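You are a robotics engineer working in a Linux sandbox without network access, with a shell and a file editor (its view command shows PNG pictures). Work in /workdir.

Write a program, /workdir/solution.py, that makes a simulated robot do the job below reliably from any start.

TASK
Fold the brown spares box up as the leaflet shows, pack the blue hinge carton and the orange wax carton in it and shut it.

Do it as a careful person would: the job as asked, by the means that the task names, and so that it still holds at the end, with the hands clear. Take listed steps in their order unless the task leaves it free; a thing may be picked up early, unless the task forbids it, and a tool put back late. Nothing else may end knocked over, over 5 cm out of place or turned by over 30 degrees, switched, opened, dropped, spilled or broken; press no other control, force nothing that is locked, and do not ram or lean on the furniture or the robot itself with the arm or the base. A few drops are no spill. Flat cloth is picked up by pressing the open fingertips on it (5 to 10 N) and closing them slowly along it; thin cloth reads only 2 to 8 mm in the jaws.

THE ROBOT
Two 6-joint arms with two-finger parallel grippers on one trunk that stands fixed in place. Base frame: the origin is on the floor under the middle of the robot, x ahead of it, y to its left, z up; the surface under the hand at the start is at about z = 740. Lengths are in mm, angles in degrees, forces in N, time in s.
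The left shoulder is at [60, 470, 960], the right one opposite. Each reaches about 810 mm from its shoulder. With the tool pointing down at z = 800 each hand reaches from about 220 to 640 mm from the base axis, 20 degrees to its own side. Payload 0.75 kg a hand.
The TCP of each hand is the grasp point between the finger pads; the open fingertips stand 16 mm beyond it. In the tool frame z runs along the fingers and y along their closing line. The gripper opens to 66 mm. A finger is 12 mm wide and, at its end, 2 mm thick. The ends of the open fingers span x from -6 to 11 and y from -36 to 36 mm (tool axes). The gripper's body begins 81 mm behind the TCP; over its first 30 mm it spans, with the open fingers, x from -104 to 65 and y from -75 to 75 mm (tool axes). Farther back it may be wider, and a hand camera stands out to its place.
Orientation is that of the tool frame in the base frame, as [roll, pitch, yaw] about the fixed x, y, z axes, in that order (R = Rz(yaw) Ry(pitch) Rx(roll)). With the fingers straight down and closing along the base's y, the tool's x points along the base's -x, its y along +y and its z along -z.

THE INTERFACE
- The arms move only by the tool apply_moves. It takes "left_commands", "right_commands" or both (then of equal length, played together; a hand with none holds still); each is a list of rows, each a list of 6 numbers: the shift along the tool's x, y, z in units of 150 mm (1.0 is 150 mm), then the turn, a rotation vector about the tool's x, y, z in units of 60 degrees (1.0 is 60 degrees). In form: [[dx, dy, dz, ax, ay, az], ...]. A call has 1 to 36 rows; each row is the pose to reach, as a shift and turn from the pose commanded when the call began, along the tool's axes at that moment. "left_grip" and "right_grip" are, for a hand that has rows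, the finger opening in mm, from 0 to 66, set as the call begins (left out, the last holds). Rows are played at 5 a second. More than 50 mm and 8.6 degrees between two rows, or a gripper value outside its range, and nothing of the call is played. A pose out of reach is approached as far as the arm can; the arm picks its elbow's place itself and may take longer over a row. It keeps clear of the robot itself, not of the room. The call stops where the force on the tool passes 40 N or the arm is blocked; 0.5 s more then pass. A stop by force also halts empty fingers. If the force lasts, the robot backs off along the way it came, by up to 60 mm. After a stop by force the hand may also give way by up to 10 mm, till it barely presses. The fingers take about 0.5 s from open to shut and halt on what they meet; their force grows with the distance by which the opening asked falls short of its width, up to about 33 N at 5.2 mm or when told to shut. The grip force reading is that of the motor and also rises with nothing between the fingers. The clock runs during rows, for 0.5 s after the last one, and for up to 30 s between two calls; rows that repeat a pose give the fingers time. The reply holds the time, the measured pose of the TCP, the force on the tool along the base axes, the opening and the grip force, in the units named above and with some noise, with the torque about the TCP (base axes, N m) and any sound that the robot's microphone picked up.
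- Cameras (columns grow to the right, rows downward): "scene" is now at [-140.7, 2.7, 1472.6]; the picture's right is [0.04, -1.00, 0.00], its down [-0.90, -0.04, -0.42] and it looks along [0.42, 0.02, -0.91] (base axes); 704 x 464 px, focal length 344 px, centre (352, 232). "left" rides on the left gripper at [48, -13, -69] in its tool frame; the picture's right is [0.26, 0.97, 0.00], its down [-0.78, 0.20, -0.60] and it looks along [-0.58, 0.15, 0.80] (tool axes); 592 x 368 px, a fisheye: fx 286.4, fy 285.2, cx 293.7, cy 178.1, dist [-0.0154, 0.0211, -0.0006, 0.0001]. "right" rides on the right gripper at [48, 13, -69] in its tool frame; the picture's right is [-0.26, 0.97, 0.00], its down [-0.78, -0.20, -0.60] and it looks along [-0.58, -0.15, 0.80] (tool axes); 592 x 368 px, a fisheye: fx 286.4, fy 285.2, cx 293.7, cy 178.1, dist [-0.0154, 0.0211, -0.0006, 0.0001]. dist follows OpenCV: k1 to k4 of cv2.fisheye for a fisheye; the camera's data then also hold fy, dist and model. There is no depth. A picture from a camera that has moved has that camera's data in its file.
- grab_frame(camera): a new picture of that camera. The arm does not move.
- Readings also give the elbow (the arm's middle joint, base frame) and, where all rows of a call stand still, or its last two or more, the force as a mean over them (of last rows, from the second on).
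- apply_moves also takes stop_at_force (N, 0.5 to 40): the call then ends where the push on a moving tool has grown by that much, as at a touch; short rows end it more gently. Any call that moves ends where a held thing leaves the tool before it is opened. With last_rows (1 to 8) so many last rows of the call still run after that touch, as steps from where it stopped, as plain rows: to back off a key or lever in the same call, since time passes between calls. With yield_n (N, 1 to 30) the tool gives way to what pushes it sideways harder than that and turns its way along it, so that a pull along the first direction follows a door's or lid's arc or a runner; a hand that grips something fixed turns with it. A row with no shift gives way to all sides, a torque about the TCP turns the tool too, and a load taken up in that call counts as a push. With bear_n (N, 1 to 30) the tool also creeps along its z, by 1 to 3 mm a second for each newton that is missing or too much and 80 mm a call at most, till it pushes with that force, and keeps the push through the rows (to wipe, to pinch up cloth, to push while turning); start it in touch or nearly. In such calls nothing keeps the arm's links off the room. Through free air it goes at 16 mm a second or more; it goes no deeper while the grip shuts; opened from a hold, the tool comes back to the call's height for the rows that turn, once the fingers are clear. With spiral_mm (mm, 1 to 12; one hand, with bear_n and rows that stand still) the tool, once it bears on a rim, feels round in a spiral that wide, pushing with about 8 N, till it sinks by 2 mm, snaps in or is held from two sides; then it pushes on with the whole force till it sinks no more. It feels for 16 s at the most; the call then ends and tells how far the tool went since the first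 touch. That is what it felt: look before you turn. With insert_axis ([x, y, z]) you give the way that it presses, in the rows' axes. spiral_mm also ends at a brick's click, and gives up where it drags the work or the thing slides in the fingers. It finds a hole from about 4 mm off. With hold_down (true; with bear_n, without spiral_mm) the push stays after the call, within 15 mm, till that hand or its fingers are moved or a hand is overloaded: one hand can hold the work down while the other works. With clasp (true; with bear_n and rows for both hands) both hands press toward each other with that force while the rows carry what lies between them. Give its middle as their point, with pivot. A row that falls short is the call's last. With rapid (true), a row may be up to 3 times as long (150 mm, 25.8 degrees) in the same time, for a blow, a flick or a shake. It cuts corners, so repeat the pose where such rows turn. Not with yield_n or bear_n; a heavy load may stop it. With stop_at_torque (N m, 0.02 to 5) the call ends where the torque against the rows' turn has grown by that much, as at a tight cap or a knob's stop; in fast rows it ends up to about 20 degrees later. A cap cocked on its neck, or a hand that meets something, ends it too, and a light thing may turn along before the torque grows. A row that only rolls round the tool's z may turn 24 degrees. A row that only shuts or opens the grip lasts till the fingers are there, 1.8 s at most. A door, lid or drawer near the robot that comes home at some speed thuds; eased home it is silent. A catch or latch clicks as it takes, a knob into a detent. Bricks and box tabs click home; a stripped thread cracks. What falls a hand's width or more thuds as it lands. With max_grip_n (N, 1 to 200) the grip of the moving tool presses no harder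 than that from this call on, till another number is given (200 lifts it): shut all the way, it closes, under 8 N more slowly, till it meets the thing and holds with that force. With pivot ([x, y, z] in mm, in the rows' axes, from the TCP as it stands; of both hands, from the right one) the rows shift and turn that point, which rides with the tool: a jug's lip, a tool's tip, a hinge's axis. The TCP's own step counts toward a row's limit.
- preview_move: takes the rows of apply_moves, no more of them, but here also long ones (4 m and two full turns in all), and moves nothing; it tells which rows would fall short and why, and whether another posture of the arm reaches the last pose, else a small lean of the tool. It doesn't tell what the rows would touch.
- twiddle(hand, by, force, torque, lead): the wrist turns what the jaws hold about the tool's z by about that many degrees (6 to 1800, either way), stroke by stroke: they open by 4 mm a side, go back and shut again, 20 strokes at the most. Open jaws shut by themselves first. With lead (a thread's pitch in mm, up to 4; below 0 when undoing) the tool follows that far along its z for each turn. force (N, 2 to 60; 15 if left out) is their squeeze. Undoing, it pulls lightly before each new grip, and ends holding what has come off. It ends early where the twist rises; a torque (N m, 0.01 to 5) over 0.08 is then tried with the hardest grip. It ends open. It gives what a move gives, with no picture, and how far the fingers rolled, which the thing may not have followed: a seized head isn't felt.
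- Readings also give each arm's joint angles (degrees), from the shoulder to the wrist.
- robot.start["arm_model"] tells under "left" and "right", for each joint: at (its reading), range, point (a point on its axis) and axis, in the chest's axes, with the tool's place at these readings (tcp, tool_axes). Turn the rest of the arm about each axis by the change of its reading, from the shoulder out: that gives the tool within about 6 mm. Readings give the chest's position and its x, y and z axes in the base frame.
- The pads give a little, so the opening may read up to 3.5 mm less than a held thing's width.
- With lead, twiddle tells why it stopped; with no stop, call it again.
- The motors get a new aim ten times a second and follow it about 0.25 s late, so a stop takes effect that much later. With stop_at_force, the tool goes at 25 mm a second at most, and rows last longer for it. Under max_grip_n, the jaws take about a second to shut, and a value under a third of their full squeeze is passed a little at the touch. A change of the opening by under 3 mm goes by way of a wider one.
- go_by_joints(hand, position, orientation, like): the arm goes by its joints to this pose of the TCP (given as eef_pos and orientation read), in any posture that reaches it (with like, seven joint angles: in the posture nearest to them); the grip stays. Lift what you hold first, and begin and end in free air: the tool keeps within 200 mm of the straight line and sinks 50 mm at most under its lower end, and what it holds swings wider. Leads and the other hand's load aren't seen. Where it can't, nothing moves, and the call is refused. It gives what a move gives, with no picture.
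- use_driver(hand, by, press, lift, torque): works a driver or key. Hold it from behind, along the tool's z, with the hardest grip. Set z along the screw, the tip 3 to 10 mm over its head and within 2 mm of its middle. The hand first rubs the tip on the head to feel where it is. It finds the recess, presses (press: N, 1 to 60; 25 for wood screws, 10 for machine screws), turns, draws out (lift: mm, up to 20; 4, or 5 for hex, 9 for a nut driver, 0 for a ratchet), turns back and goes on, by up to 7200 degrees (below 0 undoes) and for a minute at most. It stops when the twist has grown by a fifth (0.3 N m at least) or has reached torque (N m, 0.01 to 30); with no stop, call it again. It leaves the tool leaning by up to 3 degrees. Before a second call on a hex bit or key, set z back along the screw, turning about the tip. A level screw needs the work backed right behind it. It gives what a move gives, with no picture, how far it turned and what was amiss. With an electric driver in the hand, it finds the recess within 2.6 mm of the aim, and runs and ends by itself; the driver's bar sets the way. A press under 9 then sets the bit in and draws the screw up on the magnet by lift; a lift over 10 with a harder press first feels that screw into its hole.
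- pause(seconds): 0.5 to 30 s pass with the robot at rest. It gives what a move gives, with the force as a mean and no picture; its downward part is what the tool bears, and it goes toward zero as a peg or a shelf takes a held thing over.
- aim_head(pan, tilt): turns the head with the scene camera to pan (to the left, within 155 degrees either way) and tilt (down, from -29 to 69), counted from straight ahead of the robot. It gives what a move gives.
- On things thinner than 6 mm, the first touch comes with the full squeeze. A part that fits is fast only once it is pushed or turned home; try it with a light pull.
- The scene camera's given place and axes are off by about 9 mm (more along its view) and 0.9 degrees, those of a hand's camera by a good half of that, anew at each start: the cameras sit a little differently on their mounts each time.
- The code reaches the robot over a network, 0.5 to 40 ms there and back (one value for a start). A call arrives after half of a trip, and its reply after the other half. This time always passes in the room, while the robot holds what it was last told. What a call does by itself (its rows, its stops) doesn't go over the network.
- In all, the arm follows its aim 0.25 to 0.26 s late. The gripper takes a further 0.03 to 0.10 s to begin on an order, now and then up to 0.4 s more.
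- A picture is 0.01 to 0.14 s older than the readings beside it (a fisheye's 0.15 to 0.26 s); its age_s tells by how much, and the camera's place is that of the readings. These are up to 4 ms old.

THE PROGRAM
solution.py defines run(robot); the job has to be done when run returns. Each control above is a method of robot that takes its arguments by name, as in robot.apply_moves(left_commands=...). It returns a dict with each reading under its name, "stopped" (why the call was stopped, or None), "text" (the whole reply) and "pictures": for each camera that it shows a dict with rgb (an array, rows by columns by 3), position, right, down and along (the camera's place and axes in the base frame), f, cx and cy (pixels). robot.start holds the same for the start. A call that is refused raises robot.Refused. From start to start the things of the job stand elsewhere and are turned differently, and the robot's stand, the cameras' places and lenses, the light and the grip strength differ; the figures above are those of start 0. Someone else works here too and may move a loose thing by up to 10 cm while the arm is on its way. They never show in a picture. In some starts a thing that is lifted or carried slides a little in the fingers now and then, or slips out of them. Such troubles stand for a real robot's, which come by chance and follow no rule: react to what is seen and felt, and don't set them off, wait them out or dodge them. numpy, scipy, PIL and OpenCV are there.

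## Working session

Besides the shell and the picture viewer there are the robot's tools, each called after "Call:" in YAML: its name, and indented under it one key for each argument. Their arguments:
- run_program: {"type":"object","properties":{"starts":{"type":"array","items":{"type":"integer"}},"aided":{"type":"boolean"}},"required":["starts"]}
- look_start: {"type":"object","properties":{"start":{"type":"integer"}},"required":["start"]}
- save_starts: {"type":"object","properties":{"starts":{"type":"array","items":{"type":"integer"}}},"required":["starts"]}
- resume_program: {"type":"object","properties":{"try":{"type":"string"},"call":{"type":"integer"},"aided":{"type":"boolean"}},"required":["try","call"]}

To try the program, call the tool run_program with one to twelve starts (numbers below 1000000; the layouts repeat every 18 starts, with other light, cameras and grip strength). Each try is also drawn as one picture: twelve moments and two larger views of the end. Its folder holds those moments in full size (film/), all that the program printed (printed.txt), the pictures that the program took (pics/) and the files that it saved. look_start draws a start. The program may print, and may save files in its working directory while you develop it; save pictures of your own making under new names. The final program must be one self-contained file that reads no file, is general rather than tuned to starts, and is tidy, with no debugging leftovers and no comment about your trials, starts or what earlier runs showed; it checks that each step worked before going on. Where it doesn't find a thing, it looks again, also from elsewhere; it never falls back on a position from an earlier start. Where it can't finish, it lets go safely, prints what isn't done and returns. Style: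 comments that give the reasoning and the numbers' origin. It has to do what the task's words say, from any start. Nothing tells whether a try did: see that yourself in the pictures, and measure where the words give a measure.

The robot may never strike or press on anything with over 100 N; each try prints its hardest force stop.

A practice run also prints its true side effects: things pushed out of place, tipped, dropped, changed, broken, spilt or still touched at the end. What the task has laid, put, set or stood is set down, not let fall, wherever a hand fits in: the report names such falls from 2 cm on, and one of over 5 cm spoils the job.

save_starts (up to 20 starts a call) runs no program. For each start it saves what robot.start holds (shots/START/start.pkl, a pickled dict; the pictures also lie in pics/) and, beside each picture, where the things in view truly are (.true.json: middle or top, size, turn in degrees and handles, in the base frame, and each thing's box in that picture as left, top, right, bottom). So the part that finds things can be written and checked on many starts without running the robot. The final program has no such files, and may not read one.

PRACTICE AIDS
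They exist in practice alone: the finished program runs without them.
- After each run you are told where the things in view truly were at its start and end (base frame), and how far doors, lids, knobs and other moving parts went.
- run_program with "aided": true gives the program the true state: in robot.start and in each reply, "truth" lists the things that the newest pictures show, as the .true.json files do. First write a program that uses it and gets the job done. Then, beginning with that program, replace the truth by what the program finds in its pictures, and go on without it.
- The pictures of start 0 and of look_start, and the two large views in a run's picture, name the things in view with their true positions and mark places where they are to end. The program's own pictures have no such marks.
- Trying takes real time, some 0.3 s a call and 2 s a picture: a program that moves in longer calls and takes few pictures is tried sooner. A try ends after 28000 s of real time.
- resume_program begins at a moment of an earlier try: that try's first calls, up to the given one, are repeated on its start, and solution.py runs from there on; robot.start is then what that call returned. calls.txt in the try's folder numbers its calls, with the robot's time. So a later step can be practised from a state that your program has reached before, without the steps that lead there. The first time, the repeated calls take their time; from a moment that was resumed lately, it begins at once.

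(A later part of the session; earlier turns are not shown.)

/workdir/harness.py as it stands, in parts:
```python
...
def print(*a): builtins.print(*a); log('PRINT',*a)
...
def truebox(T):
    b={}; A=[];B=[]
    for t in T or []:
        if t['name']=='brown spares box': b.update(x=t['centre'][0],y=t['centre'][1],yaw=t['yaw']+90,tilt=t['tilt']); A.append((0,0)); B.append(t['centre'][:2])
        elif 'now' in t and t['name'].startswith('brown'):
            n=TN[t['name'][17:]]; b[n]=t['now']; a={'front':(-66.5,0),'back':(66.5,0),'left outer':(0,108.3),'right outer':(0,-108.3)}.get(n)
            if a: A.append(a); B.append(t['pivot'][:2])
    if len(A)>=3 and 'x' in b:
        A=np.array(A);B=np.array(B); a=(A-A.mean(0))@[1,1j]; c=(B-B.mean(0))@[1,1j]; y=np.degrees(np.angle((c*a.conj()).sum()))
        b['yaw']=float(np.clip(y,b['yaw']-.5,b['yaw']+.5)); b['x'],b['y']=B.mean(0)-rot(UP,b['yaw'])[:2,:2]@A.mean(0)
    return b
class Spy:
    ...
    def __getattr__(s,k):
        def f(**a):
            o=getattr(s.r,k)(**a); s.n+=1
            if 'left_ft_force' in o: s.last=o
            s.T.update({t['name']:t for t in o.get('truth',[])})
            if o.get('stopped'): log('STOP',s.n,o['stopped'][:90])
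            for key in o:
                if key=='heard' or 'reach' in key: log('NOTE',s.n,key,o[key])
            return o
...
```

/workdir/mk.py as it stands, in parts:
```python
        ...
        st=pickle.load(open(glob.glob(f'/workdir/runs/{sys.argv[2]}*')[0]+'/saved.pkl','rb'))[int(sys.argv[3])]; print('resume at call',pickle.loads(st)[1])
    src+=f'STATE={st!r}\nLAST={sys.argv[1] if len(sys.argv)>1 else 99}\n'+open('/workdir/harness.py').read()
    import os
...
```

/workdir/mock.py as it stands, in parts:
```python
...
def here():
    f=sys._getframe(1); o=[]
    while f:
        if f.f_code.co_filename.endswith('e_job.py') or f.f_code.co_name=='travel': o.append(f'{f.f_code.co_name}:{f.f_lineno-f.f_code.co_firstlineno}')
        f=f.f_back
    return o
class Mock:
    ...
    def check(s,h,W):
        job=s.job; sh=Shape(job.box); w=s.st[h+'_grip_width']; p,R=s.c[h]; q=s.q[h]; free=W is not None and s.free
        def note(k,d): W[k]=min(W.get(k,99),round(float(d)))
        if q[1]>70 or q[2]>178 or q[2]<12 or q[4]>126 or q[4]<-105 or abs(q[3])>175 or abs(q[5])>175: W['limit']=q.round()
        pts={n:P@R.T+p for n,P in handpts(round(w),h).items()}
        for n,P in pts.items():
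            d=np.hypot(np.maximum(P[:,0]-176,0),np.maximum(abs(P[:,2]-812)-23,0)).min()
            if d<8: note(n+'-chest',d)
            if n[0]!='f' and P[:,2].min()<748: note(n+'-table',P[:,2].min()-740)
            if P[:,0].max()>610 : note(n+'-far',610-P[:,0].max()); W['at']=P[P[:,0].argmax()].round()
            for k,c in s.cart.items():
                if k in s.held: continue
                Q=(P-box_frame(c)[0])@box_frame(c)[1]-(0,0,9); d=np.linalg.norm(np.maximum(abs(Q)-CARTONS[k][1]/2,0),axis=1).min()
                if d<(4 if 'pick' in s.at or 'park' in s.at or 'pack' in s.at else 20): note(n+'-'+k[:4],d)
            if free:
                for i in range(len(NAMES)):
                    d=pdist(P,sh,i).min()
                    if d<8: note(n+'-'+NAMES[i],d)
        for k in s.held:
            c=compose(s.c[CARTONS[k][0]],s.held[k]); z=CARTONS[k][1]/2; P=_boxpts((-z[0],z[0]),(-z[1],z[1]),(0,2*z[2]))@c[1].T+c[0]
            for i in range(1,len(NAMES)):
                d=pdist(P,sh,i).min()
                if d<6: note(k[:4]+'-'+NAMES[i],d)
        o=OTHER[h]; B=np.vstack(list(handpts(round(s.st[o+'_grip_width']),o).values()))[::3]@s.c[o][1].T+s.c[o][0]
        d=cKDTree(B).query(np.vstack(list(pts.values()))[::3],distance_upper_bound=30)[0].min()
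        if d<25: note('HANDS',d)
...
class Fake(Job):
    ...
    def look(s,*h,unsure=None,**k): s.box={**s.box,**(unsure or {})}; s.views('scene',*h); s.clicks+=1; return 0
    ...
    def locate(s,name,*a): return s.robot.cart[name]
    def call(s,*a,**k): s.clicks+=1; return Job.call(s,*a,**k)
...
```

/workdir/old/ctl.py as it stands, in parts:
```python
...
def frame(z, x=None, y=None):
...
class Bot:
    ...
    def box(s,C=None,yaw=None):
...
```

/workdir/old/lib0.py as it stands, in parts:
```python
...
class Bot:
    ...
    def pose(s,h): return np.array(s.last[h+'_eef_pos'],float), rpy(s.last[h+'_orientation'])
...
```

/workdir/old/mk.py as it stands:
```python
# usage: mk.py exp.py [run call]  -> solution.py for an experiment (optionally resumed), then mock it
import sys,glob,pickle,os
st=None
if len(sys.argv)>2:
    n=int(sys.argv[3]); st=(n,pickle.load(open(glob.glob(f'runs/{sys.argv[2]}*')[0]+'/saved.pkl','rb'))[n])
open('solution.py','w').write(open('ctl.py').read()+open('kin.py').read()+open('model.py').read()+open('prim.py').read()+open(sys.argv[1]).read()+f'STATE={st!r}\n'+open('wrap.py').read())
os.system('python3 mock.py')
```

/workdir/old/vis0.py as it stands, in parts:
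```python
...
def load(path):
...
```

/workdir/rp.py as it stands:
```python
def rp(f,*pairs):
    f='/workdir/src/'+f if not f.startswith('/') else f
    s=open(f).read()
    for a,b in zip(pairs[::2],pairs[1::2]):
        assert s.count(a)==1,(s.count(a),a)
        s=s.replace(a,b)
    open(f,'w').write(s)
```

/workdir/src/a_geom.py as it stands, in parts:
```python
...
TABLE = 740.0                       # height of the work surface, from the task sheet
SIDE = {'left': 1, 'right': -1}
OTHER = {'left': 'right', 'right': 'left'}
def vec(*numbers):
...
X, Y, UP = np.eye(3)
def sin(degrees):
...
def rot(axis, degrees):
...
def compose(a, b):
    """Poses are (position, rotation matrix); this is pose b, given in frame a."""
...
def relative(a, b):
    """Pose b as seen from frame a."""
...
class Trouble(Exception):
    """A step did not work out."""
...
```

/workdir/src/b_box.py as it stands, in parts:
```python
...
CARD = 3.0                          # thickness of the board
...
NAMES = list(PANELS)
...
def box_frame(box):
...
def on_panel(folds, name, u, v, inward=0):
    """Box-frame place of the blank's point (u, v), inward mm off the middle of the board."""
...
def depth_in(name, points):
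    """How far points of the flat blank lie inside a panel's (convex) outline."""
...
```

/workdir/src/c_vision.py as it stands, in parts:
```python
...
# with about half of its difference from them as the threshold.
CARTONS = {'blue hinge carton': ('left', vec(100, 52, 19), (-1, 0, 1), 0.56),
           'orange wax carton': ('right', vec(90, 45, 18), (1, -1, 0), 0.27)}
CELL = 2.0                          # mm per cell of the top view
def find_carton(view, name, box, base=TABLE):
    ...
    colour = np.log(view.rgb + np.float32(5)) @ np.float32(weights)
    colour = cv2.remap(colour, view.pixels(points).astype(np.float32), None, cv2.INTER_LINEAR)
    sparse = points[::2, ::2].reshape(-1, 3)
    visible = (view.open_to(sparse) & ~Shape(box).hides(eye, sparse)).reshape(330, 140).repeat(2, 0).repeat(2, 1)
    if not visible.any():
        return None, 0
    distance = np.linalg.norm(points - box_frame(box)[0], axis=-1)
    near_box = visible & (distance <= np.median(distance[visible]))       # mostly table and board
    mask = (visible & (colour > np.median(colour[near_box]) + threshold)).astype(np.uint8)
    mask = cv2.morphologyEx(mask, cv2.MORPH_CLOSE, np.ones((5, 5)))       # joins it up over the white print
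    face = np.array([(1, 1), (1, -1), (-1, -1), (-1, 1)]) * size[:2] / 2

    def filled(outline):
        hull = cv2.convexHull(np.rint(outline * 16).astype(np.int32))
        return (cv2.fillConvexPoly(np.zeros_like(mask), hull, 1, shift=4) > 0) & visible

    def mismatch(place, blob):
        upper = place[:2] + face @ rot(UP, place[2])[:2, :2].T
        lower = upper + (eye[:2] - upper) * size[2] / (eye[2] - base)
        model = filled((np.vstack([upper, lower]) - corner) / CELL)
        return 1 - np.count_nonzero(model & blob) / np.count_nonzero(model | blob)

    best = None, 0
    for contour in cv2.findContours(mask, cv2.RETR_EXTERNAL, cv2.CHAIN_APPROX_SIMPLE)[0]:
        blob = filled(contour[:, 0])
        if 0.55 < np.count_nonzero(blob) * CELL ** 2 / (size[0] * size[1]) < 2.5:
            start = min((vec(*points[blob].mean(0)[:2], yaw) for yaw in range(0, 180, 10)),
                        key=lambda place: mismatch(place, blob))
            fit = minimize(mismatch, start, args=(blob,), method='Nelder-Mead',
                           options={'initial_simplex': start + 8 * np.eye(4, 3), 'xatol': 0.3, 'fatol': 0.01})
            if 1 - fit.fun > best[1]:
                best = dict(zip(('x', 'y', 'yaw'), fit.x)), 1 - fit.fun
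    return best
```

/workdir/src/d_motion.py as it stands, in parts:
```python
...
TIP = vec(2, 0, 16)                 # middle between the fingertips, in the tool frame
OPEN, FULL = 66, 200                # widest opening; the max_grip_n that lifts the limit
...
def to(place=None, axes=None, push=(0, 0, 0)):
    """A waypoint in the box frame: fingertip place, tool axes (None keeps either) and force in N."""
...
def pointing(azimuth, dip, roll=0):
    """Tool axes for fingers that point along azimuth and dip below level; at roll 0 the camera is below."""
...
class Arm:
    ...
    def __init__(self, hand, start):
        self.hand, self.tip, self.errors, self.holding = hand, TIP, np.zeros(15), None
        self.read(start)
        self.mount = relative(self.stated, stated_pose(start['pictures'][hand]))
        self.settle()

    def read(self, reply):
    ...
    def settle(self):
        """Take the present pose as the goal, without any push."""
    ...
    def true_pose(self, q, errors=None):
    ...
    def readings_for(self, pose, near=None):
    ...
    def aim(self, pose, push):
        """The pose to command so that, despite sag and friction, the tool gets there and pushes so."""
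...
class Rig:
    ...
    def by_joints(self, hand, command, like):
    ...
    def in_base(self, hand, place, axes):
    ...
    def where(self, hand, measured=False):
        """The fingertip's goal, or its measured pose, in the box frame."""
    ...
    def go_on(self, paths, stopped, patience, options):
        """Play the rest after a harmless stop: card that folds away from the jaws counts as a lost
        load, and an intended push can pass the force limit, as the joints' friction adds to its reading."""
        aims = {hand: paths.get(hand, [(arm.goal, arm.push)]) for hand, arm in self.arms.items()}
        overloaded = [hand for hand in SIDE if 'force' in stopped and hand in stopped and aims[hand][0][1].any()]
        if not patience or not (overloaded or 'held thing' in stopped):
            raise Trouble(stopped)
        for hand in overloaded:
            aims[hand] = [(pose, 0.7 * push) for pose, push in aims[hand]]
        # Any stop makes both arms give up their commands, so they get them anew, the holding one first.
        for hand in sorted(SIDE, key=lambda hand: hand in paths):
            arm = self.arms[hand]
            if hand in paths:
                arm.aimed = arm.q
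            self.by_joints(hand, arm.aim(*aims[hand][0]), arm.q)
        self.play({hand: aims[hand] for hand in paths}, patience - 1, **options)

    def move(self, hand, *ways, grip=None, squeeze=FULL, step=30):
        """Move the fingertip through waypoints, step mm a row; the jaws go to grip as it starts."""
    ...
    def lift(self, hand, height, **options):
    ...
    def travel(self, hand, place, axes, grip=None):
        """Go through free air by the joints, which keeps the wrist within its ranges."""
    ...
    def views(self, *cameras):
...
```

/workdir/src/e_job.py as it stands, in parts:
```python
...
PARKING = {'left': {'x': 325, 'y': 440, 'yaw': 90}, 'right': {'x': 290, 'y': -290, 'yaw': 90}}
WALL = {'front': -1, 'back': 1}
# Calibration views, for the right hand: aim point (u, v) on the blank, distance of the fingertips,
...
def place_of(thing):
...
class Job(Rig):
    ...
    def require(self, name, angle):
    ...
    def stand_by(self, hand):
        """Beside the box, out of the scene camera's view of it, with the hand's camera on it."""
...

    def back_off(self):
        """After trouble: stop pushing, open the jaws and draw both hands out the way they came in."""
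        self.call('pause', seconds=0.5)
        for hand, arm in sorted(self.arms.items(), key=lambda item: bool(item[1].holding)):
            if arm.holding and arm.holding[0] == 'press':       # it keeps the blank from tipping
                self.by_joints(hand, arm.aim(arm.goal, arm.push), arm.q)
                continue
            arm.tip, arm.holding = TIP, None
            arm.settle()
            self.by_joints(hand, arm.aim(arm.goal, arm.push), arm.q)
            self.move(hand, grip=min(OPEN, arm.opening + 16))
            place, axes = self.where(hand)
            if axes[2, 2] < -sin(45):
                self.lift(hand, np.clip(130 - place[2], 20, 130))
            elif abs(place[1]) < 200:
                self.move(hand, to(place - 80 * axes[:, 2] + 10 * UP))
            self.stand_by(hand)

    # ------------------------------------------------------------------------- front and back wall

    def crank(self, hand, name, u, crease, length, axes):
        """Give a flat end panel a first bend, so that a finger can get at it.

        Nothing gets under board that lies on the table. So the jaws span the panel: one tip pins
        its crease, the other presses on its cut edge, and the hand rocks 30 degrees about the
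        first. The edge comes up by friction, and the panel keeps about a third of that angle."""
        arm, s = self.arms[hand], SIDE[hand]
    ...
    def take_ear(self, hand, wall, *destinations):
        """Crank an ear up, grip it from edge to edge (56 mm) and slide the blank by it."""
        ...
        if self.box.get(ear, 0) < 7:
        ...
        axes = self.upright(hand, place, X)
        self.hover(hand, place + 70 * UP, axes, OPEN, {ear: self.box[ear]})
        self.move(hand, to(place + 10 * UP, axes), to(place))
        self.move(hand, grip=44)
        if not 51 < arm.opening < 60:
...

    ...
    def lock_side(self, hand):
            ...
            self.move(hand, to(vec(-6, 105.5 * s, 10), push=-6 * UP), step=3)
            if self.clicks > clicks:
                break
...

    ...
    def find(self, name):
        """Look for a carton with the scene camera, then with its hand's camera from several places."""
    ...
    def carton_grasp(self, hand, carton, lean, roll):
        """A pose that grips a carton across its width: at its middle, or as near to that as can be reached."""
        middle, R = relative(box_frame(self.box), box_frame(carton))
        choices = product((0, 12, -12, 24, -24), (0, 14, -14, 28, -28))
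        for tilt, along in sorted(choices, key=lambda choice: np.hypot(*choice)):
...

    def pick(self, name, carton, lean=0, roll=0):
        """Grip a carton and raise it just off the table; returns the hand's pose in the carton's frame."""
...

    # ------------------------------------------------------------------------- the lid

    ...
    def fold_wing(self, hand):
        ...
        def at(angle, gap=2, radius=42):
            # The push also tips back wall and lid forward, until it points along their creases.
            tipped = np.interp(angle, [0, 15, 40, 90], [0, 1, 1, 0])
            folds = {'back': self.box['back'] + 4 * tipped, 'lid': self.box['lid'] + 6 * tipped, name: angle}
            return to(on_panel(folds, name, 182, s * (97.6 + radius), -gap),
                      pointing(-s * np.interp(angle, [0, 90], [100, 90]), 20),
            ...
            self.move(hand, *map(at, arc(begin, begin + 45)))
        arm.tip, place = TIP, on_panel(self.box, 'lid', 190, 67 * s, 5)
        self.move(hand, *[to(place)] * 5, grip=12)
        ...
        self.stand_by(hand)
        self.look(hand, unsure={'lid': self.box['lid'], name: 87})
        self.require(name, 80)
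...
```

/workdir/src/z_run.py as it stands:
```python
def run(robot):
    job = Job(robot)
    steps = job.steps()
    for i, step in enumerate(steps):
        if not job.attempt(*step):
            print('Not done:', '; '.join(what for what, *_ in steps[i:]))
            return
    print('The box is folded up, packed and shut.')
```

```bash
cd /workdir && python3 - <<'E'
from rp import rp
rp('c_vision.py',
"(-1, 0, 1), 0.56)","(-1, 0, 1.15), 0.58)","(1, -1, 0), 0.27)","(1.1, -1, 0), 0.27)",
"""    mask = (visible & (colour > np.median(colour[near_box]) + threshold)).astype(np.uint8)
    mask = cv2.morphologyEx(mask, cv2.MORPH_CLOSE, np.ones((5, 5)))       # joins it up over the white print
""","""    colour = (colour - np.median(colour[near_box])) / threshold
    # Closing joins the mask up over the carton's white print.
    mask = cv2.morphologyEx((visible & (colour > 1)).astype(np.uint8), cv2.MORPH_CLOSE, np.ones((5, 5)))
""",
"""        if 0.55 < np.count_nonzero(blob) * CELL ** 2 / (size[0] * size[1]) < 2.5:
""","""        area = np.count_nonzero(blob) * CELL ** 2 / (size[0] * size[1])
        if 0.55 < area < 2.5 and np.percentile(colour[blob], 85) > 1.35:
""")
s=open('src/e_job.py').read()
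a=s.index("    def pick(self"); b=s.index("    # ------------------------------------------------------------------------- the lid")
s=s[:a]+'''    def carton_pose(self, carton, height=0):
        """A carton's frame, at the middle of its underside, in the box frame."""
        middle, R = relative(box_frame(self.box), box_frame(carton))
        return middle + height * UP, R

    def pick(self, name, carton, lean=0, roll=0):
        """Grip a carton and raise it just off its ground, so that it cannot fall far."""
        hand = CARTONS[name][0]
        arm = self.arms[hand]
        arm.tip = TIP
        for _ in range(4):
            place, axes = self.carton_grasp(hand, carton, lean, roll)
            self.travel(hand, place + 90 * UP, axes, OPEN)
            aimed_at, carton = carton, self.locate(name, self.views(hand)) or self.find(name)
            if np.linalg.norm(place_of(carton)[:2] - place_of(aimed_at)[:2]) < 20:
                break
        place, axes = self.carton_grasp(hand, carton, lean, roll)
        self.travel(hand, place + 70 * UP, axes)
        self.move(hand, to(place))
        self.move(hand, to(), to(), grip=30, squeeze=20)
        arm.load = name, relative(self.carton_pose(carton), self.where(hand, measured=True))
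        self.lift(hand, LOW)
        self.check_load(hand)

    def check_load(self, hand):
        arm = self.arms[hand]
        name = arm.load[0]
        if abs(arm.opening - CARTONS[name][1][1]) > 5:
            arm.load = None
            raise Trouble(f'the {name} is not in the jaws')

    def carry(self, hand, place, axes):
        """Take a held carton to a pose along a straight line, with the wrist turning the way it can."""
        arm, start = self.arms[hand], self.where(hand)[0]
        middle = arm.true_pose((arm.aimed + arm.readings_for(self.in_base(hand, place, axes))) / 2)
        self.move(hand, to((start + place) / 2, relative(box_frame(self.box), middle)[1]), to(place, axes))
        self.check_load(hand)

    def set_down(self, hand, place):
        """Lower a held carton, and open the jaws only if it has got down."""
        arm = self.arms[hand]
        self.move(hand, to(place + 8 * UP), to(place))
        if self.where(hand, measured=True)[0][2] > place[2] + 15:
            raise Trouble(f'something is in the way of the {arm.load[0]}')
        arm.load = None
        self.move(hand, grip=min(OPEN, arm.opening + 10))
        self.move(hand, to(place + 30 * UP), to(place + (-25, 0, 100)))

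    def put_aside(self, hand):
        """Take the held carton to its parking place, at its present height."""
        arm = self.arms[hand]
        poses = [compose(self.carton_pose({**PARKING[hand], 'yaw': yaw}), arm.load[1]) for yaw in (90, -90)]
        place, axes = min(poses, key=lambda pose: abs(arm.readings_for(self.in_base(hand, *pose))[5]))
        self.carry(hand, vec(*place[:2], self.where(hand)[0][2]), axes)
        self.set_down(hand, place)

    def park(self, name, carton):
        """Move a carton to where it is out of the blank's way and lies right for packing."""
        hand = CARTONS[name][0]
        offset = place_of(carton) - place_of(PARKING[hand])
        if np.linalg.norm(offset[:2]) < 20 and abs(sin(offset[2])) < sin(20):
            return carton
        self.pick(name, carton)
        self.put_aside(hand)
        return PARKING[hand]

    def park_cartons(self):
        """Park each carton as soon as the blank has left its place free."""
        for name, (hand, *_) in CARTONS.items():
            middle, R = self.carton_pose(PARKING[hand])
            ends = middle + np.outer((-30, 0, 30), R[:, 0])
            if name not in self.parked and max(depth_in(panel, ends).max() for panel in NAMES) < -35:
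                self.stand_by(hand)
                self.park(name, self.find(name))
                self.stand_by(hand)
                self.parked.add(name)

    def packed(self, name):
        """Whether the carton lies flat on the box's floor, for only then do two cameras agree on its
        place, and leaves room for flap and wings and for the fingers that bring the other carton."""
        hand, size = CARTONS[name][:2]
        s = SIDE[hand]
        self.travel(hand, vec(-45, 150 * s, 190), pointing(-60 * s, 70, 90 * s), OPEN)
        places = [self.locate(name, [view], TABLE + CARD) for view in self.views(hand, 'scene')]
        self.stand_by(hand)
        if not all(places):
            return False
        (middle, R), (other_middle, _) = map(self.carton_pose, places)
        reach = np.abs(R) @ size / 2
        return (np.linalg.norm(middle - other_middle) < 12 and -57 < middle[0] - reach[0] < 30
                and abs(middle[1]) + reach[1] < 90 and (hand == 'right' or middle[1] - reach[1] > -2))

    def pack(self, name):
        """Lay a carton lengthwise from front to back in its hand's half of the box."""
        hand = CARTONS[name][0]
        arm, s = self.arms[hand], SIDE[hand]

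        def target():
            poses = [compose((vec(2, 36 * s, CARD), rot(UP, yaw)), arm.load[1]) for yaw in (0, 180)]
            return max(poses, key=lambda pose: pose[1][0, 0])

        if self.arms[OTHER[hand]].holding:
            self.stand_by(OTHER[hand])
        carton = self.find(name)
        inside = depth_in('floor', self.carton_pose(carton)[0]) > 0
        if inside and self.packed(name):
            return
        # The hand leans toward the robot with its bracket on that side, to stay clear of the open lid.
        self.pick(name, carton if inside else self.park(name, carton), 15, 180)
        ways = []
        if not inside:
            self.look()
            self.carry(hand, vec(-30, 185 * s, self.where(hand)[0][2]), target()[1])
            self.look()
            seen = self.locate(name, self.views(hand), TABLE + LOW)        # it may have slid in the jaws
            if seen:
                arm.load = name, relative(self.carton_pose(seen, LOW), self.where(hand))
            ways = [to(self.where(hand)[0] + 75 * UP), to(vec(-20, 36 * s, 94), target()[1]), to(target()[0] + 70 * UP)]
        place, axes = target()
        self.move(hand, *ways, to(place + LOW * UP, axes))
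        self.check_load(hand)
        self.set_down(hand, place)
        if not self.packed(name):
            raise Trouble(f'the {name} does not lie well in the box')

'''+s[b:]
open('src/e_job.py','w').write(s)
rp('e_job.py',
"""        middle, R = relative(box_frame(self.box), box_frame(carton))
        choices""","""        middle, R = self.carton_pose(carton)
        choices""",
"WALL = {'front'","LOW = 14                            # height at which cartons are carried over the table\nWALL = {'front'",
"""            self.move(hand, grip=min(OPEN, arm.opening + 16))
            place, axes = self.where(hand)
            if axes[2, 2] < -sin(45):
                self.lift(hand, np.clip(130 - place[2], 20, 130))
""","""            place, axes = self.where(hand)
            if arm.load and arm.opening > 38:
                self.lift(hand, max(100 - place[2], 0) * (abs(place[1]) < 170))
                self.put_aside(hand)
                place, axes = self.where(hand)
            arm.load = None
            self.move(hand, grip=min(OPEN, arm.opening + 16))
            if axes[2, 2] < -sin(45):
                self.lift(hand, max(130 - place[2], 0))
""")
rp('d_motion.py',"self.hand, self.tip, self.errors, self.holding = hand, TIP, np.zeros(15), None",
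"""self.hand, self.tip, self.errors = hand, TIP, np.zeros(15)
        self.holding = None         # how it holds the box down
        self.load = None            # the carton in its jaws, and the fingertips' pose in that carton's frame""",
"""        if not patience or not (overloaded or 'held thing' in stopped):
""","""        if not patience or not (overloaded or 'held thing' in stopped) or any(self.arms[hand].load for hand in paths):
""")
rp('/workdir/mock.py',"if 'pick' in s.at or 'park' in s.at or 'pack' in s.at","if any(w in s.at for w in ('pick','park','pack','set_down'))")
import pickle
f='/workdir/runs/056_start0/saved.pkl'; S=pickle.load(open(f,'rb')); i,n,A,J=pickle.loads(S[15])
for h in A: A[h]['load']=None
S[15]=pickle.dumps((i,n,A,J)); pickle.dump(S,open(f,'wb'))
E
python3 mock.py 99 0 | cut -c1-200 | grep -v "fold_back\|fold_ears"; TRIES=2 python3 mk.py 99 056 15
```

```text
resume at call 351Traceback (most recent call last):
  File "/workdir/mock.py", line 87, in <module>
    m=Mock(n); job=m.job=Fake(m); job.box=dict(x=300,y=0,yaw=0)
                         ~~~~^^^
  File "/workdir/src/e_job.py", line 29, in __init__
    super().__init__(robot)
    ~~~~~~~~~~~~~~~~^^^^^^^
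  File "/workdir/src/d_motion.py", line 82, in __init__
    self.by_joints(hand, arm.aim(arm.goal, arm.push), arm.q)
    ~~~~~~~~~~~~~~^^^^^^^^^^^^^^^^^^^^^^^^^^^^^^^^^^^^^^^^^^
  File "/workdir/src/d_motion.py", line 93, in by_joints
    return self.call('go_by_joints', hand=hand, position=command[0].tolist(), like=np.insert(like, 2, 0).tolist(),
           ~~~~~~~~~^^^^^^^^^^^^^^^^^^^^^^^^^^^^^^^^^^^^^^^^^^^^^^^^^^^^^^^^^^^^^^^^^^^^^^^^^^^^^^^^^^^^^^^^^^^^^^
                     orientation=Rotation.from_matrix(command[1]).as_euler('xyz', degrees=True).tolist())
                     ^^^^^^^^^^^^^^^^^^^^^^^^^^^^^^^^^^^^^^^^^^^^^^^^^^^^^^^^^^^^^^^^^^^^^^^^^^^^^^^^^^^^
  File "/workdir/mock.py", line 83, in call
    def call(s,*a,**k): s.clicks+=1; return Job.call(s,*a,**k)
                                            ~~~~~~~~^^^^^^^^^^
  File "/workdir/src/d_motion.py", line 85, in call
    reply = getattr(self.robot, control)(**arguments)
  File "/workdir/mock.py", line 71, in go_by_joints
    s.q[hand]=q; s.c[hand]=tool_pose(hand,q); s.check(hand,W)
                                              ~~~~~~~^^^^^^^^
  File "/workdir/mock.py", line 22, in check
    job=s.job; sh=Shape(job.box); w=s.st[h+'_grip_width']; p,R=s.c[h]; q=s.q[h]; free=W is not None and s.free
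        ^^^^^
AttributeError: 'Mock' object has no attribute 'job'
```

```bash
cd /workdir && sed -i "s/^        job=s.job; sh=Shape/        if not hasattr(s,'job'): return\n        job=s.job; sh=Shape/" mock.py; python3 mock.py 99 0 | cut -c1-200 | grep -v "fold_back\|fold_ears"
```

```text
  109 l let_go:9 start_wall:5 HANDS 23
  241 r raise_side:17 HANDS 22
  254 r travel:13 stand_by:5 lock_side:24 f+-right inner 3
  279 l raise_side:17 HANDS 22
  292 l travel:13 stand_by:5 lock_side:24 f--left inner 3
  295 r let_go:6 stand_by:3 pack:10 f+-front 2 f+-right top 5 f+-right inner 5 f--front -1 f--right top 6 f--right inner 7
  296 r let_go:7 stand_by:3 pack:10 f+-right top 5 f+-right inner 5 f--front 7
  311 l pack:27 limit [  47.   26.   96.   -1.   42. -177.] jump [ 47.  27.  94.   2.  43. 175.] f+-chest 0
  312 l set_down:3 pack:29 f+-chest 0 rail-chest 0 d405-chest 0 cam-chest 5
  313 l set_down:7 pack:29 f+-chest 0 rail-chest 0 cam-chest 5 d405-chest 0
  314 l set_down:8 pack:29 f+-chest 0
  TROUBLE pack the blue hinge carton the blue hinge carton does not lie well in the box
  333 r pack:27 limit [  47.   26.   96.   -1.   42. -178.] jump [ 47.  27.  94.   2.  43. 175.] f+-front -1
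  334 r set_down:3 pack:29 f+-front -1
  335 r set_down:7 pack:29 f+-front -1
  336 r set_down:8 pack:29 f+-front -1
  TROUBLE pack the orange wax carton the orange wax carton does not lie well in the box
  348 l clamp_front:10 fold_flap:3 f+-oran 8
  349 l clamp_front:11 fold_flap:3 f+-oran 12 f--oran 15
  351 l clamp_front:16 fold_flap:3 f+-oran 13 f--oran 12
  418 r travel:13 stand_by:5 shut_lid:32 f--flap -1 rail-flap 6 f--right wing 1
layout 0 420 calls 97 pics 853 s
```

```bash
cd /workdir && python3 - <<'E'
from rp import rp
rp('e_job.py',"            if seen:\n","            if seen and np.linalg.norm(self.carton_pose(seen, LOW)[0] - self.where(hand)[0]) < 45:\n")
rp('/workdir/mock.py',"    def locate(s,name,*a): return s.robot.cart[name]","""    def locate(s,name,*a):
        m=s.robot
        if name not in m.held: return m.cart[name]
        c=compose(m.c[CARTONS[name][0]],m.held[name]); return dict(x=c[0][0],y=c[0][1],yaw=np.degrees(np.arctan2(c[1][1,0],c[1][0,0])))""")
E
python3 mock.py 16 0 | cut -c1-200 | tail -9; TRIES=2 python3 mk.py 99 056 15
```

```text
  279 l raise_side:17 HANDS 22
  292 l travel:13 stand_by:5 lock_side:24 f--left inner 3
  295 r let_go:6 stand_by:3 pack:10 f+-front 2 f+-right top 5 f+-right inner 5 f--front -1 f--right top 6 f--right inner 7
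  296 r let_go:7 stand_by:3 pack:10 f+-right top 5 f+-right inner 5 f--front 7
  312 l set_down:3 pack:29 f--left top 5 f--left inner 5 f+-floor 7 f--floor 7
  313 l set_down:7 pack:29 f+-floor 7 f--floor 7 f--left front ear 4 f--left outer 7 f--left top 0 f--left inner 0
  333 r set_down:3 pack:29 f+-floor 7 f--floor 7
  334 r set_down:7 pack:29 f+-floor 7 f+-right front ear 7 f+-right top 4 f+-right inner 4 f--floor 7
layout 0 340 calls 78 pics 670 s
resume at call 351
```

```bash
cd /workdir && python3 - <<'E'
from rp import rp
rp('e_job.py',"vec(2, 36 * s, CARD)","vec(2, 34 * s, CARD)","vec(-20, 36 * s, 94)","vec(-20, 34 * s, 94)","arm.opening + 10)","arm.opening + 8)")
E
TRIES=2 python3 mk.py 99 056 15
```

```text
resume at call 351
```

Call:
resume_program:
  try: "056_start0"
  call: 351
  aided: true

```text
start 0: the program ran to its end; ended at 966 s after 180 calls; force stops 0; side effects: none; picture: runs/059_start0/film.png
truly, at the start (base frame, mm): brown spares box middle [314.0, 32.0, 741.0], turned -121.0 degrees; blue hinge carton middle [344.0, 340.0, 749.0], turned -114.0 degrees; brown spares box inside top [318.0, 30.0, 743.0], turned -121.0 degrees; orange wax carton middle [314.0, -330.0, 749.0], turned 132.0 degrees; brown spares box left wall top middle [404.0, 182.0, 741.0], turned to 0.0 degrees (shut 90.0, open 0.0); brown spares box left front ear middle [300.0, 197.0, 741.0], turned to -0.0 degrees (shut 90.0, open 0.0); brown spares box left outer wall middle [386.0, 152.0, 741.0], turned to 0.0 degrees (shut 90.0, open 0.0); brown spares box left inner wall middle [422.0, 211.0, 741.0], turned to 0.0 degrees (shut 90.0, open 0.0); brown spares box right outer wall middle [242.0, -88.0, 741.0], turned to 0.0 degrees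 (shut 90.0, open 0.0); brown spares box right wall top middle [224.0, -118.0, 741.0], turned to 0.0 degrees (shut 90.0, open 0.0); brown spares box right back ear middle [328.0, -134.0, 741.0], turned to 0.0 degrees (shut 90.0, open 0.0); brown spares box right inner wall middle [207.0, -148.0, 741.0], turned to 0.0 degrees (shut 90.0, open 0.0); brown spares box left back ear middle [466.0, 98.0, 741.0], turned to 0.0 degrees (shut 90.0, open 0.0); brown spares box front wall middle [230.0, 82.0, 741.0], turned to 0.0 degrees (shut 90.0, open 0.0); brown spares box right front ear middle [162.0, -34.0, 741.0], turned to -0.0 degrees (shut 90.0, open 0.0); brown spares box right lid wing middle [420.0, -172.0, 741.0], turned to 0.0 degrees (shut 90.0, open 0.0)
truly, at the end (base frame, mm): brown spares box left wall top middle [353.0, 115.0, 805.0], turned to 82.4 degrees (shut 90.0, open 0.0); brown spares box right wall top middle [351.0, -95.0, 805.0], turned to 82.1 degrees (shut 90.0, open 0.0); brown spares box left outer wall middle [353.0, 119.0, 773.0], turned to 89.6 degrees (shut 90.0, open 0.0); brown spares box left inner wall middle [353.0, 111.0, 774.0], turned to 96.9 degrees (shut 90.0, open 0.0); brown spares box right outer wall middle [351.0, -98.0, 773.0], turned to 89.6 degrees (shut 90.0, open 0.0); brown spares box right inner wall middle [351.0, -91.0, 774.0], turned to 97.2 degrees (shut 90.0, open 0.0); brown spares box lid middle [352.0, 10.0, 802.0], turned to 90.9 degrees (shut 90.0, open 0.0); brown spares box front wall middle [285.0, 10.0, 773.0], turned to 89.3 degrees (shut 90.0, open 0.0)
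truly, parts that move: brown spares box left wall top turns from 90 (shut) to 0 (open) degrees: 0 at the start, 0 to 82.4 on the way, 82.4 at the end; brown spares box left front ear turns from 90 (shut) to 0 (open) degrees: -0 at the start, -0 to 89.6 on the way, 89.6 at the end; brown spares box left outer wall turns from 90 (shut) to 0 (open) degrees: 0 at the start, 0 to 89.6 on the way, 89.6 at the end; brown spares box left inner wall turns from 90 (shut) to 0 (open) degrees: 0 at the start, 0 to 96.9 on the way, 96.9 at the end; brown spares box right outer wall turns from 90 (shut) to 0 (open) degrees: 0 at the start, 0 to 89.6 on the way, 89.6 at the end; brown spares box right wall top turns from 90 (shut) to 0 (open) degrees: 0 at the start, 0 to 82.1 on the way, 82.1 at the end; brown spares box right back ear turns from 90 (shut) to 0 (open) degrees: 0 at the start, 0 to 89.6 on the way, 89.6 at the end; brown spares box right inner wall turns from 90 (shut) to 0 (open) degrees: 0 at the start, 0 to 97.2 on the way, 97.2 at the end
Trying to pack the orange wax carton: the orange wax carton is not in the jaws
Trying to fold the right wing: the right wing fold stands at only 16 degrees
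DONE
```

```bash
cd /workdir; python3 lg.py 059 15:16 | cut -c1-150 | tail -5;  python3 lg.py 059 16:99 v | cut -c1-150
```

```text
LOOK1 #396 [428.4 -1. -1.4] err [-1. -6.6 -1.1]
LOOK2 #400 [428.4 -1.2 -1.4] err [-1. -6.8 -1.]
CARTON oran 10 [398. -182.9 173.7] ([400.0, -178.0, 764.0], 179.0, 2) ['0.96']
CARTON oran 12 [429.5 -39.6 2.6] ([431.0, -33.0, 752.0], -176.0, 0) ['0.97']
CARTON oran 12 [437.1 -46.3 11.6] ([431.0, -33.0, 752.0], -176.0, 0) ['0.84']
STEP 16 fold the tuck flap after call 411 t=738
LOOK3 #416 [428.1 -1.3 -1.3] err [-1.3 -6.9 -1.]
clamp_front:10 L[-69 32 21] e[-3 2 -3] w44.1
clamp_front:11 L[-68 32 20] e[-1 2 -4] w2.0
drag:8 L[-131 28 23] e[-1 0 -2] w2.0 | x=378
clamp_front:16 L[-68 33 20] e[-2 3 -5] w2.0
LOOK4 #423 [363.6 0.9 -0.5] err [-13.6 -5.7 -1.] lid=0/0 flap=1/-0
~fold_flap:12 R[80 -170 221] e[-1 0 0] w49.9 | y=7
fold_flap:13 R[78 -79 220] e[-3 1 -1] w49.9
fold_flap:14 R[81 -78 220] e[0 2 -1] w2.0
fold_flap:15 R[50 -77 186] e[-5 3 1] w2.3 | rw=-14 flap=109 lid=2
fold_flap:16 R[55 -77 208] e[-2 3 0] w2.3 | rw=-1 flap=60
fold_flap:17 R[59 -170 208] e[2 0 0] w30.0 | flap=56
LOOK5 #434 [363. 3.2 0.] err [-14.4 -5.2 -0.5] lid=2/1 flap=55/56 rw=-1/-1
STEP 17 fold the right wing after call 434 t=782
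fold_wing:18 R[87 -138 116] e[-2 2 0] w56.2
fold_wing:20 R[30 -127 113] e[-3 2 0] w55.8 | x=372 y=5 yaw=-2 rw=35 lid=9 back=91
fold_wing:20 R[45 -107 121] e[13 -8 2] w55.4 | x=374 y=7 yaw=-0 rw=27 lid=11
fold_wing:20 R[64 -84 121] e[22 -15 3] w55.8 | x=378 y=11 yaw=2 lid=9
fold_wing:22 R[75 -72 124] e[6 -5 -1] w11.7 | x=375 y=9 yaw=0 rw=21 lid=6
fold_wing:23 R[75 -82 127] e[20 -15 2] w64.7 | x=368 y=4 yaw=-4 tilt=3 lid=15
fold_wing:24 R[55 -187 150] e[1 0 0] w65.5 | x=373 y=7 yaw=-0 tilt=0 rw=14 flap=54 lid=1
LOOK6 #446 [358.8 1.9 -0.9] err [-0.4 -5.7 -1.] lid=1/1 rw=16/14
PRINT Trying to fold the right wing: the right wing fold stands at only 16 degrees
BYJ 447 right back_off
back_off:16 R[-4 -292 189] e[0 0 0] w65.5 | x=359
back_off:18 R[-4 -292 189] e[0 0 0] w65.5
BYJ 451 left back_off
back_off:16 L[-66 31 20] e[0 -1 0] w17.9 | yaw=0
back_off:18 L[-66 32 130] e[0 0 0] w17.9
~stand_by:5 L[-12 288 190] e[1 0 0] w65.9 | flap=46 lid=-1
LOOK7 #459 [359. 2.4 -0.7] err [-0.4 -5.2 -1.] flap=55/46 rw=12/14
LOOK8 #464 [358.7 2.5 -0.5] err [-0.7 -5.1 -0.8] flap=55/46
clamp_front:10 L[-66 33 23] e[0 2 -1] w44.1
clamp_front:11 L[-65 31 23] e[1 1 -1] w2.0
clamp_front:16 L[-65 31 23] e[1 1 -1] w2.0
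LOOK9 #470 [360.3 2.3 -1.1] err [-0.1 -5.1 -1.4] lid=3/-0 flap=55/46 rw=10/14
fold_wing:18 R[76 -138 117] e[-2 2 -1] w55.8
fold_wing:20 R[16 -124 109] e[-6 5 -1] w55.4 | rw=60 lid=8
fold_wing:20 R[17 -97 114] e[-3 2 0] w55.8 | rw=95 lid=-0
fold_wing:20 R[33 -69 116] e[2 -1 0] w55.8 | rw=135 lid=-3
fold_wing:22 R[57 -68 120] e[0 -1 -5] w12.5 | tilt=2 rw=164 lid=0
fold_wing:23 R[41 -67 123] e[0 0 -1] w65.9 | tilt=0 rw=91
fold_wing:24 R[43 -187 149] e[1 0 -1] w65.9 | rw=86
LOOK10 #482 [359.4 1.4 0.2] err [-0.8 -6. -0.3] lid=1/-0 flap=55/46 rw=87/86
STEP 18 fold the left wing after call 482 t=857
let_go:6 L[-66 32 23] e[1 1 -1] w2.0
let_go:7 L[-101 60 99] e[1 -2 0] w30.0
LOOK11 #489 [358.9 1.8 -0.9] err [-1.3 -5.6 -1.4] flap=55/46
clamp_front:10 R[-66 -31 23] e[0 0 0] w44.1
clamp_front:11 R[-66 -30 23] e[0 0 -1] w2.0
clamp_front:16 R[-66 -30 23] e[0 0 -1] w2.0
LOOK12 #495 [359. 1.5 -0.6] err [-0.8 -5.9 -1.1] lid=2/-0 flap=55/46 lw=-0/0
fold_wing:18 L[79 138 117] e[-2 -2 0] w55.8
fold_wing:20 L[20 125 110] e[-5 -4 0] w55.4 | tilt=2 lw=53 lid=9
fold_wing:20 L[21 98 115] e[-2 -2 0] w55.8 | lw=94 lid=-0
fold_wing:20 L[36 69 117] e[2 1 1] w56.2 | tilt=0 lw=136 lid=-3
fold_wing:22 L[61 68 122] e[1 1 -2] w15.2 | lw=158 lid=0 back=89
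fold_wing:23 L[45 66 125] e[0 -1 0] w65.5 | lw=94
fold_wing:24 L[46 187 150] e[1 0 1] w65.5 | lw=88
LOOK13 #507 [359.2 1.5 -0.9] err [-1. -4.7 -0.9] lid=2/0 flap=55/46 lw=90/88
STEP 19 shut the lid after call 507 t=905
let_go:6 R[-67 -30 23] e[0 0 -1] w2.0
let_go:7 R[-101 -58 98] e[1 2 -1] w29.6
LOOK14 #513 [359.5 1. -0.9] err [-0.7 -5.2 -0.9] lid=0/0 flap=44/46
shut_lid:17 R[53 -14 224] e[-3 1 -1] w43.7
shut_lid:18 R[-13 -18 150] e[3 -3 -5] w44.5 | flap=120 lid=22 back=91
shut_lid:20 R[-8 -19 149] e[8 -4 -7] w35.5 | x=357 y=5 yaw=-0 flap=132
shut_lid:21 R[-17 -15 155] e[-1 0 -1] w35.5 | x=342 y=9 lid=17
shut_lid:23 R[-59 -10 100] e[-7 5 2] w35.5 | y=11 yaw=-1 rw=88 lid=54
shut_lid:23 R[-64 -10 66] e[-8 5 -1] w35.5 | x=345 flap=130 lid=73
shut_lid:26 R[-31 -11 92] e[-3 4 4] w39.8 | x=351 yaw=-0 flap=107
shut_lid:27 R[-28 -15 87] e[0 0 -1] w59.7 | flap=102
shut_lid:28 R[-32 -15 65] e[0 0 0] w59.3 | y=10 flap=89 lid=91
shut_lid:30 R[-31 -15 74] e[0 0 0] w59.7
shut_lid:31 R[-31 -16 123] e[0 -1 -1] w59.7
LOOK15 #531 [350.8 5.2 -0.7] err [-1.4 -4.8 -0.3] lid=88/91 lw=81/89 rw=69/89
PRINT DONE
```

```bash
cd /workdir && python3 - <<'E'
from rp import rp
s=open('src/e_job.py').read()
a=s.index("    def back_off(self"); b=s.index("    # ------------------------------------------------------------------------- front and back wall")
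s=s[:a]+'''    def back_off(self):
        """After trouble: stop pushing, put down what is held and draw the hands out the way they came in."""
        self.call('pause', seconds=0.5)
        for hand, arm in sorted(self.arms.items(), key=lambda item: bool(item[1].holding)):
            pins_blank = arm.holding and arm.holding[0] == 'press'      # that keeps it from tipping
            if not pins_blank:
                arm.tip = TIP
                arm.settle()
            self.by_joints(hand, arm.aim(arm.goal, arm.push), arm.q)
            place, axes = self.where(hand)
            if arm.load and arm.opening > 38:
                self.lift(hand, max(100 - place[2], 0) * (abs(place[1]) < 170))
                self.put_aside(hand)
            elif not arm.holding:
                arm.load = None
                self.move(hand, grip=min(OPEN, arm.opening + 16))
                steep = axes[2, 2] < -sin(35)
                self.move(hand, to(place + (max(110 - place[2], 0) * UP if steep
                                            else max(190 - abs(place[1]), 0) * SIDE[hand] * Y)))
            if not pins_blank:
                self.stand_by(hand)

'''+s[b:]
open('src/e_job.py','w').write(s)
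rp('e_job.py',
"""            # The push also tips back wall and lid forward, until it points along their creases.
            tipped = np.interp(angle, [0, 15, 40, 90], [0, 1, 1, 0])
            folds = {'back': self.box['back'] + 4 * tipped, 'lid': self.box['lid'] + 6 * tipped, name: angle}
""","""            # The push also tips back wall and lid forward, until it points along their creases.
            folds = {'back': np.interp(angle, [0, 15, 40, 90], [self.box['back'], 93, 93, 89]), name: angle,
                     'lid': np.interp(angle, [0, 15, 40, 90], [0, 8, 8, 0]) + self.box['lid']}
""",
"on_panel(self.box, 'lid', 190, 67 * s, 5)","on_panel({**self.box, 'back': 89}, 'lid', 190, 67 * s, 5)",
"self.look(hand, unsure={'lid': self.box['lid'], name: 87})","self.look(hand, unsure={'back': 89, 'lid': self.box['lid'], name: 87})",
"""{ear: self.box[ear]})
""","""{ear: self.box[ear]})
        self.require(ear, 4)
""",
"if self.clicks > clicks:","if self.clicks >= clicks + 2:")
rp('/workdir/harness.py',
"""    b={}; A=[];B=[]
    for t in T or []:
        if t['name']=='brown spares box': b.update(x=t['centre'][0],y=t['centre'][1],yaw=t['yaw']+90,tilt=t['tilt']); A.append((0,0)); B.append(t['centre'][:2])
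""","""    b={}; A=[];B=[]; N=[]
    for t in T or []:
        if t['name']=='brown spares box': b.update(x=t['centre'][0],y=t['centre'][1],yaw=t['yaw']+90,tilt=t['tilt']); A.append((0,0)); B.append(t['centre'][:2]); N.append(t['n']); nb=t['n']
""",
"""            if a: A.append(a); B.append(t['pivot'][:2])
    if len(A)>=3 and 'x' in b:
        A=np.array(A);B=np.array(B); a=(A-A.mean(0))@[1,1j]; c=(B-B.mean(0))@[1,1j]; y=np.degrees(np.angle((c*a.conj()).sum()))
        b['yaw']=float(np.clip(y,b['yaw']-.5,b['yaw']+.5)); b['x']""","""            if a: A.append(a); B.append(t['pivot'][:2]); N.append(t['n'])
    if 'x' in b:
        k=np.array(N)==max(N); A=np.array(A)[k];B=np.array(B)[k]; a=(A-A.mean(0))@[1,1j]; c=(B-B.mean(0))@[1,1j]; y=np.degrees(np.angle((c*a.conj()).sum()))
        if len(A)>1: b['yaw']=float(np.clip(y,b['yaw']-.5,b['yaw']+.5)) if nb==max(N) else y
        b['x']""",
"s.T.update({t['name']:t for","s.T.update({t['name']:{**t,'n':s.n} for")
E
TRIES=3 python3 mk.py 99
```

```text
(no output)
```

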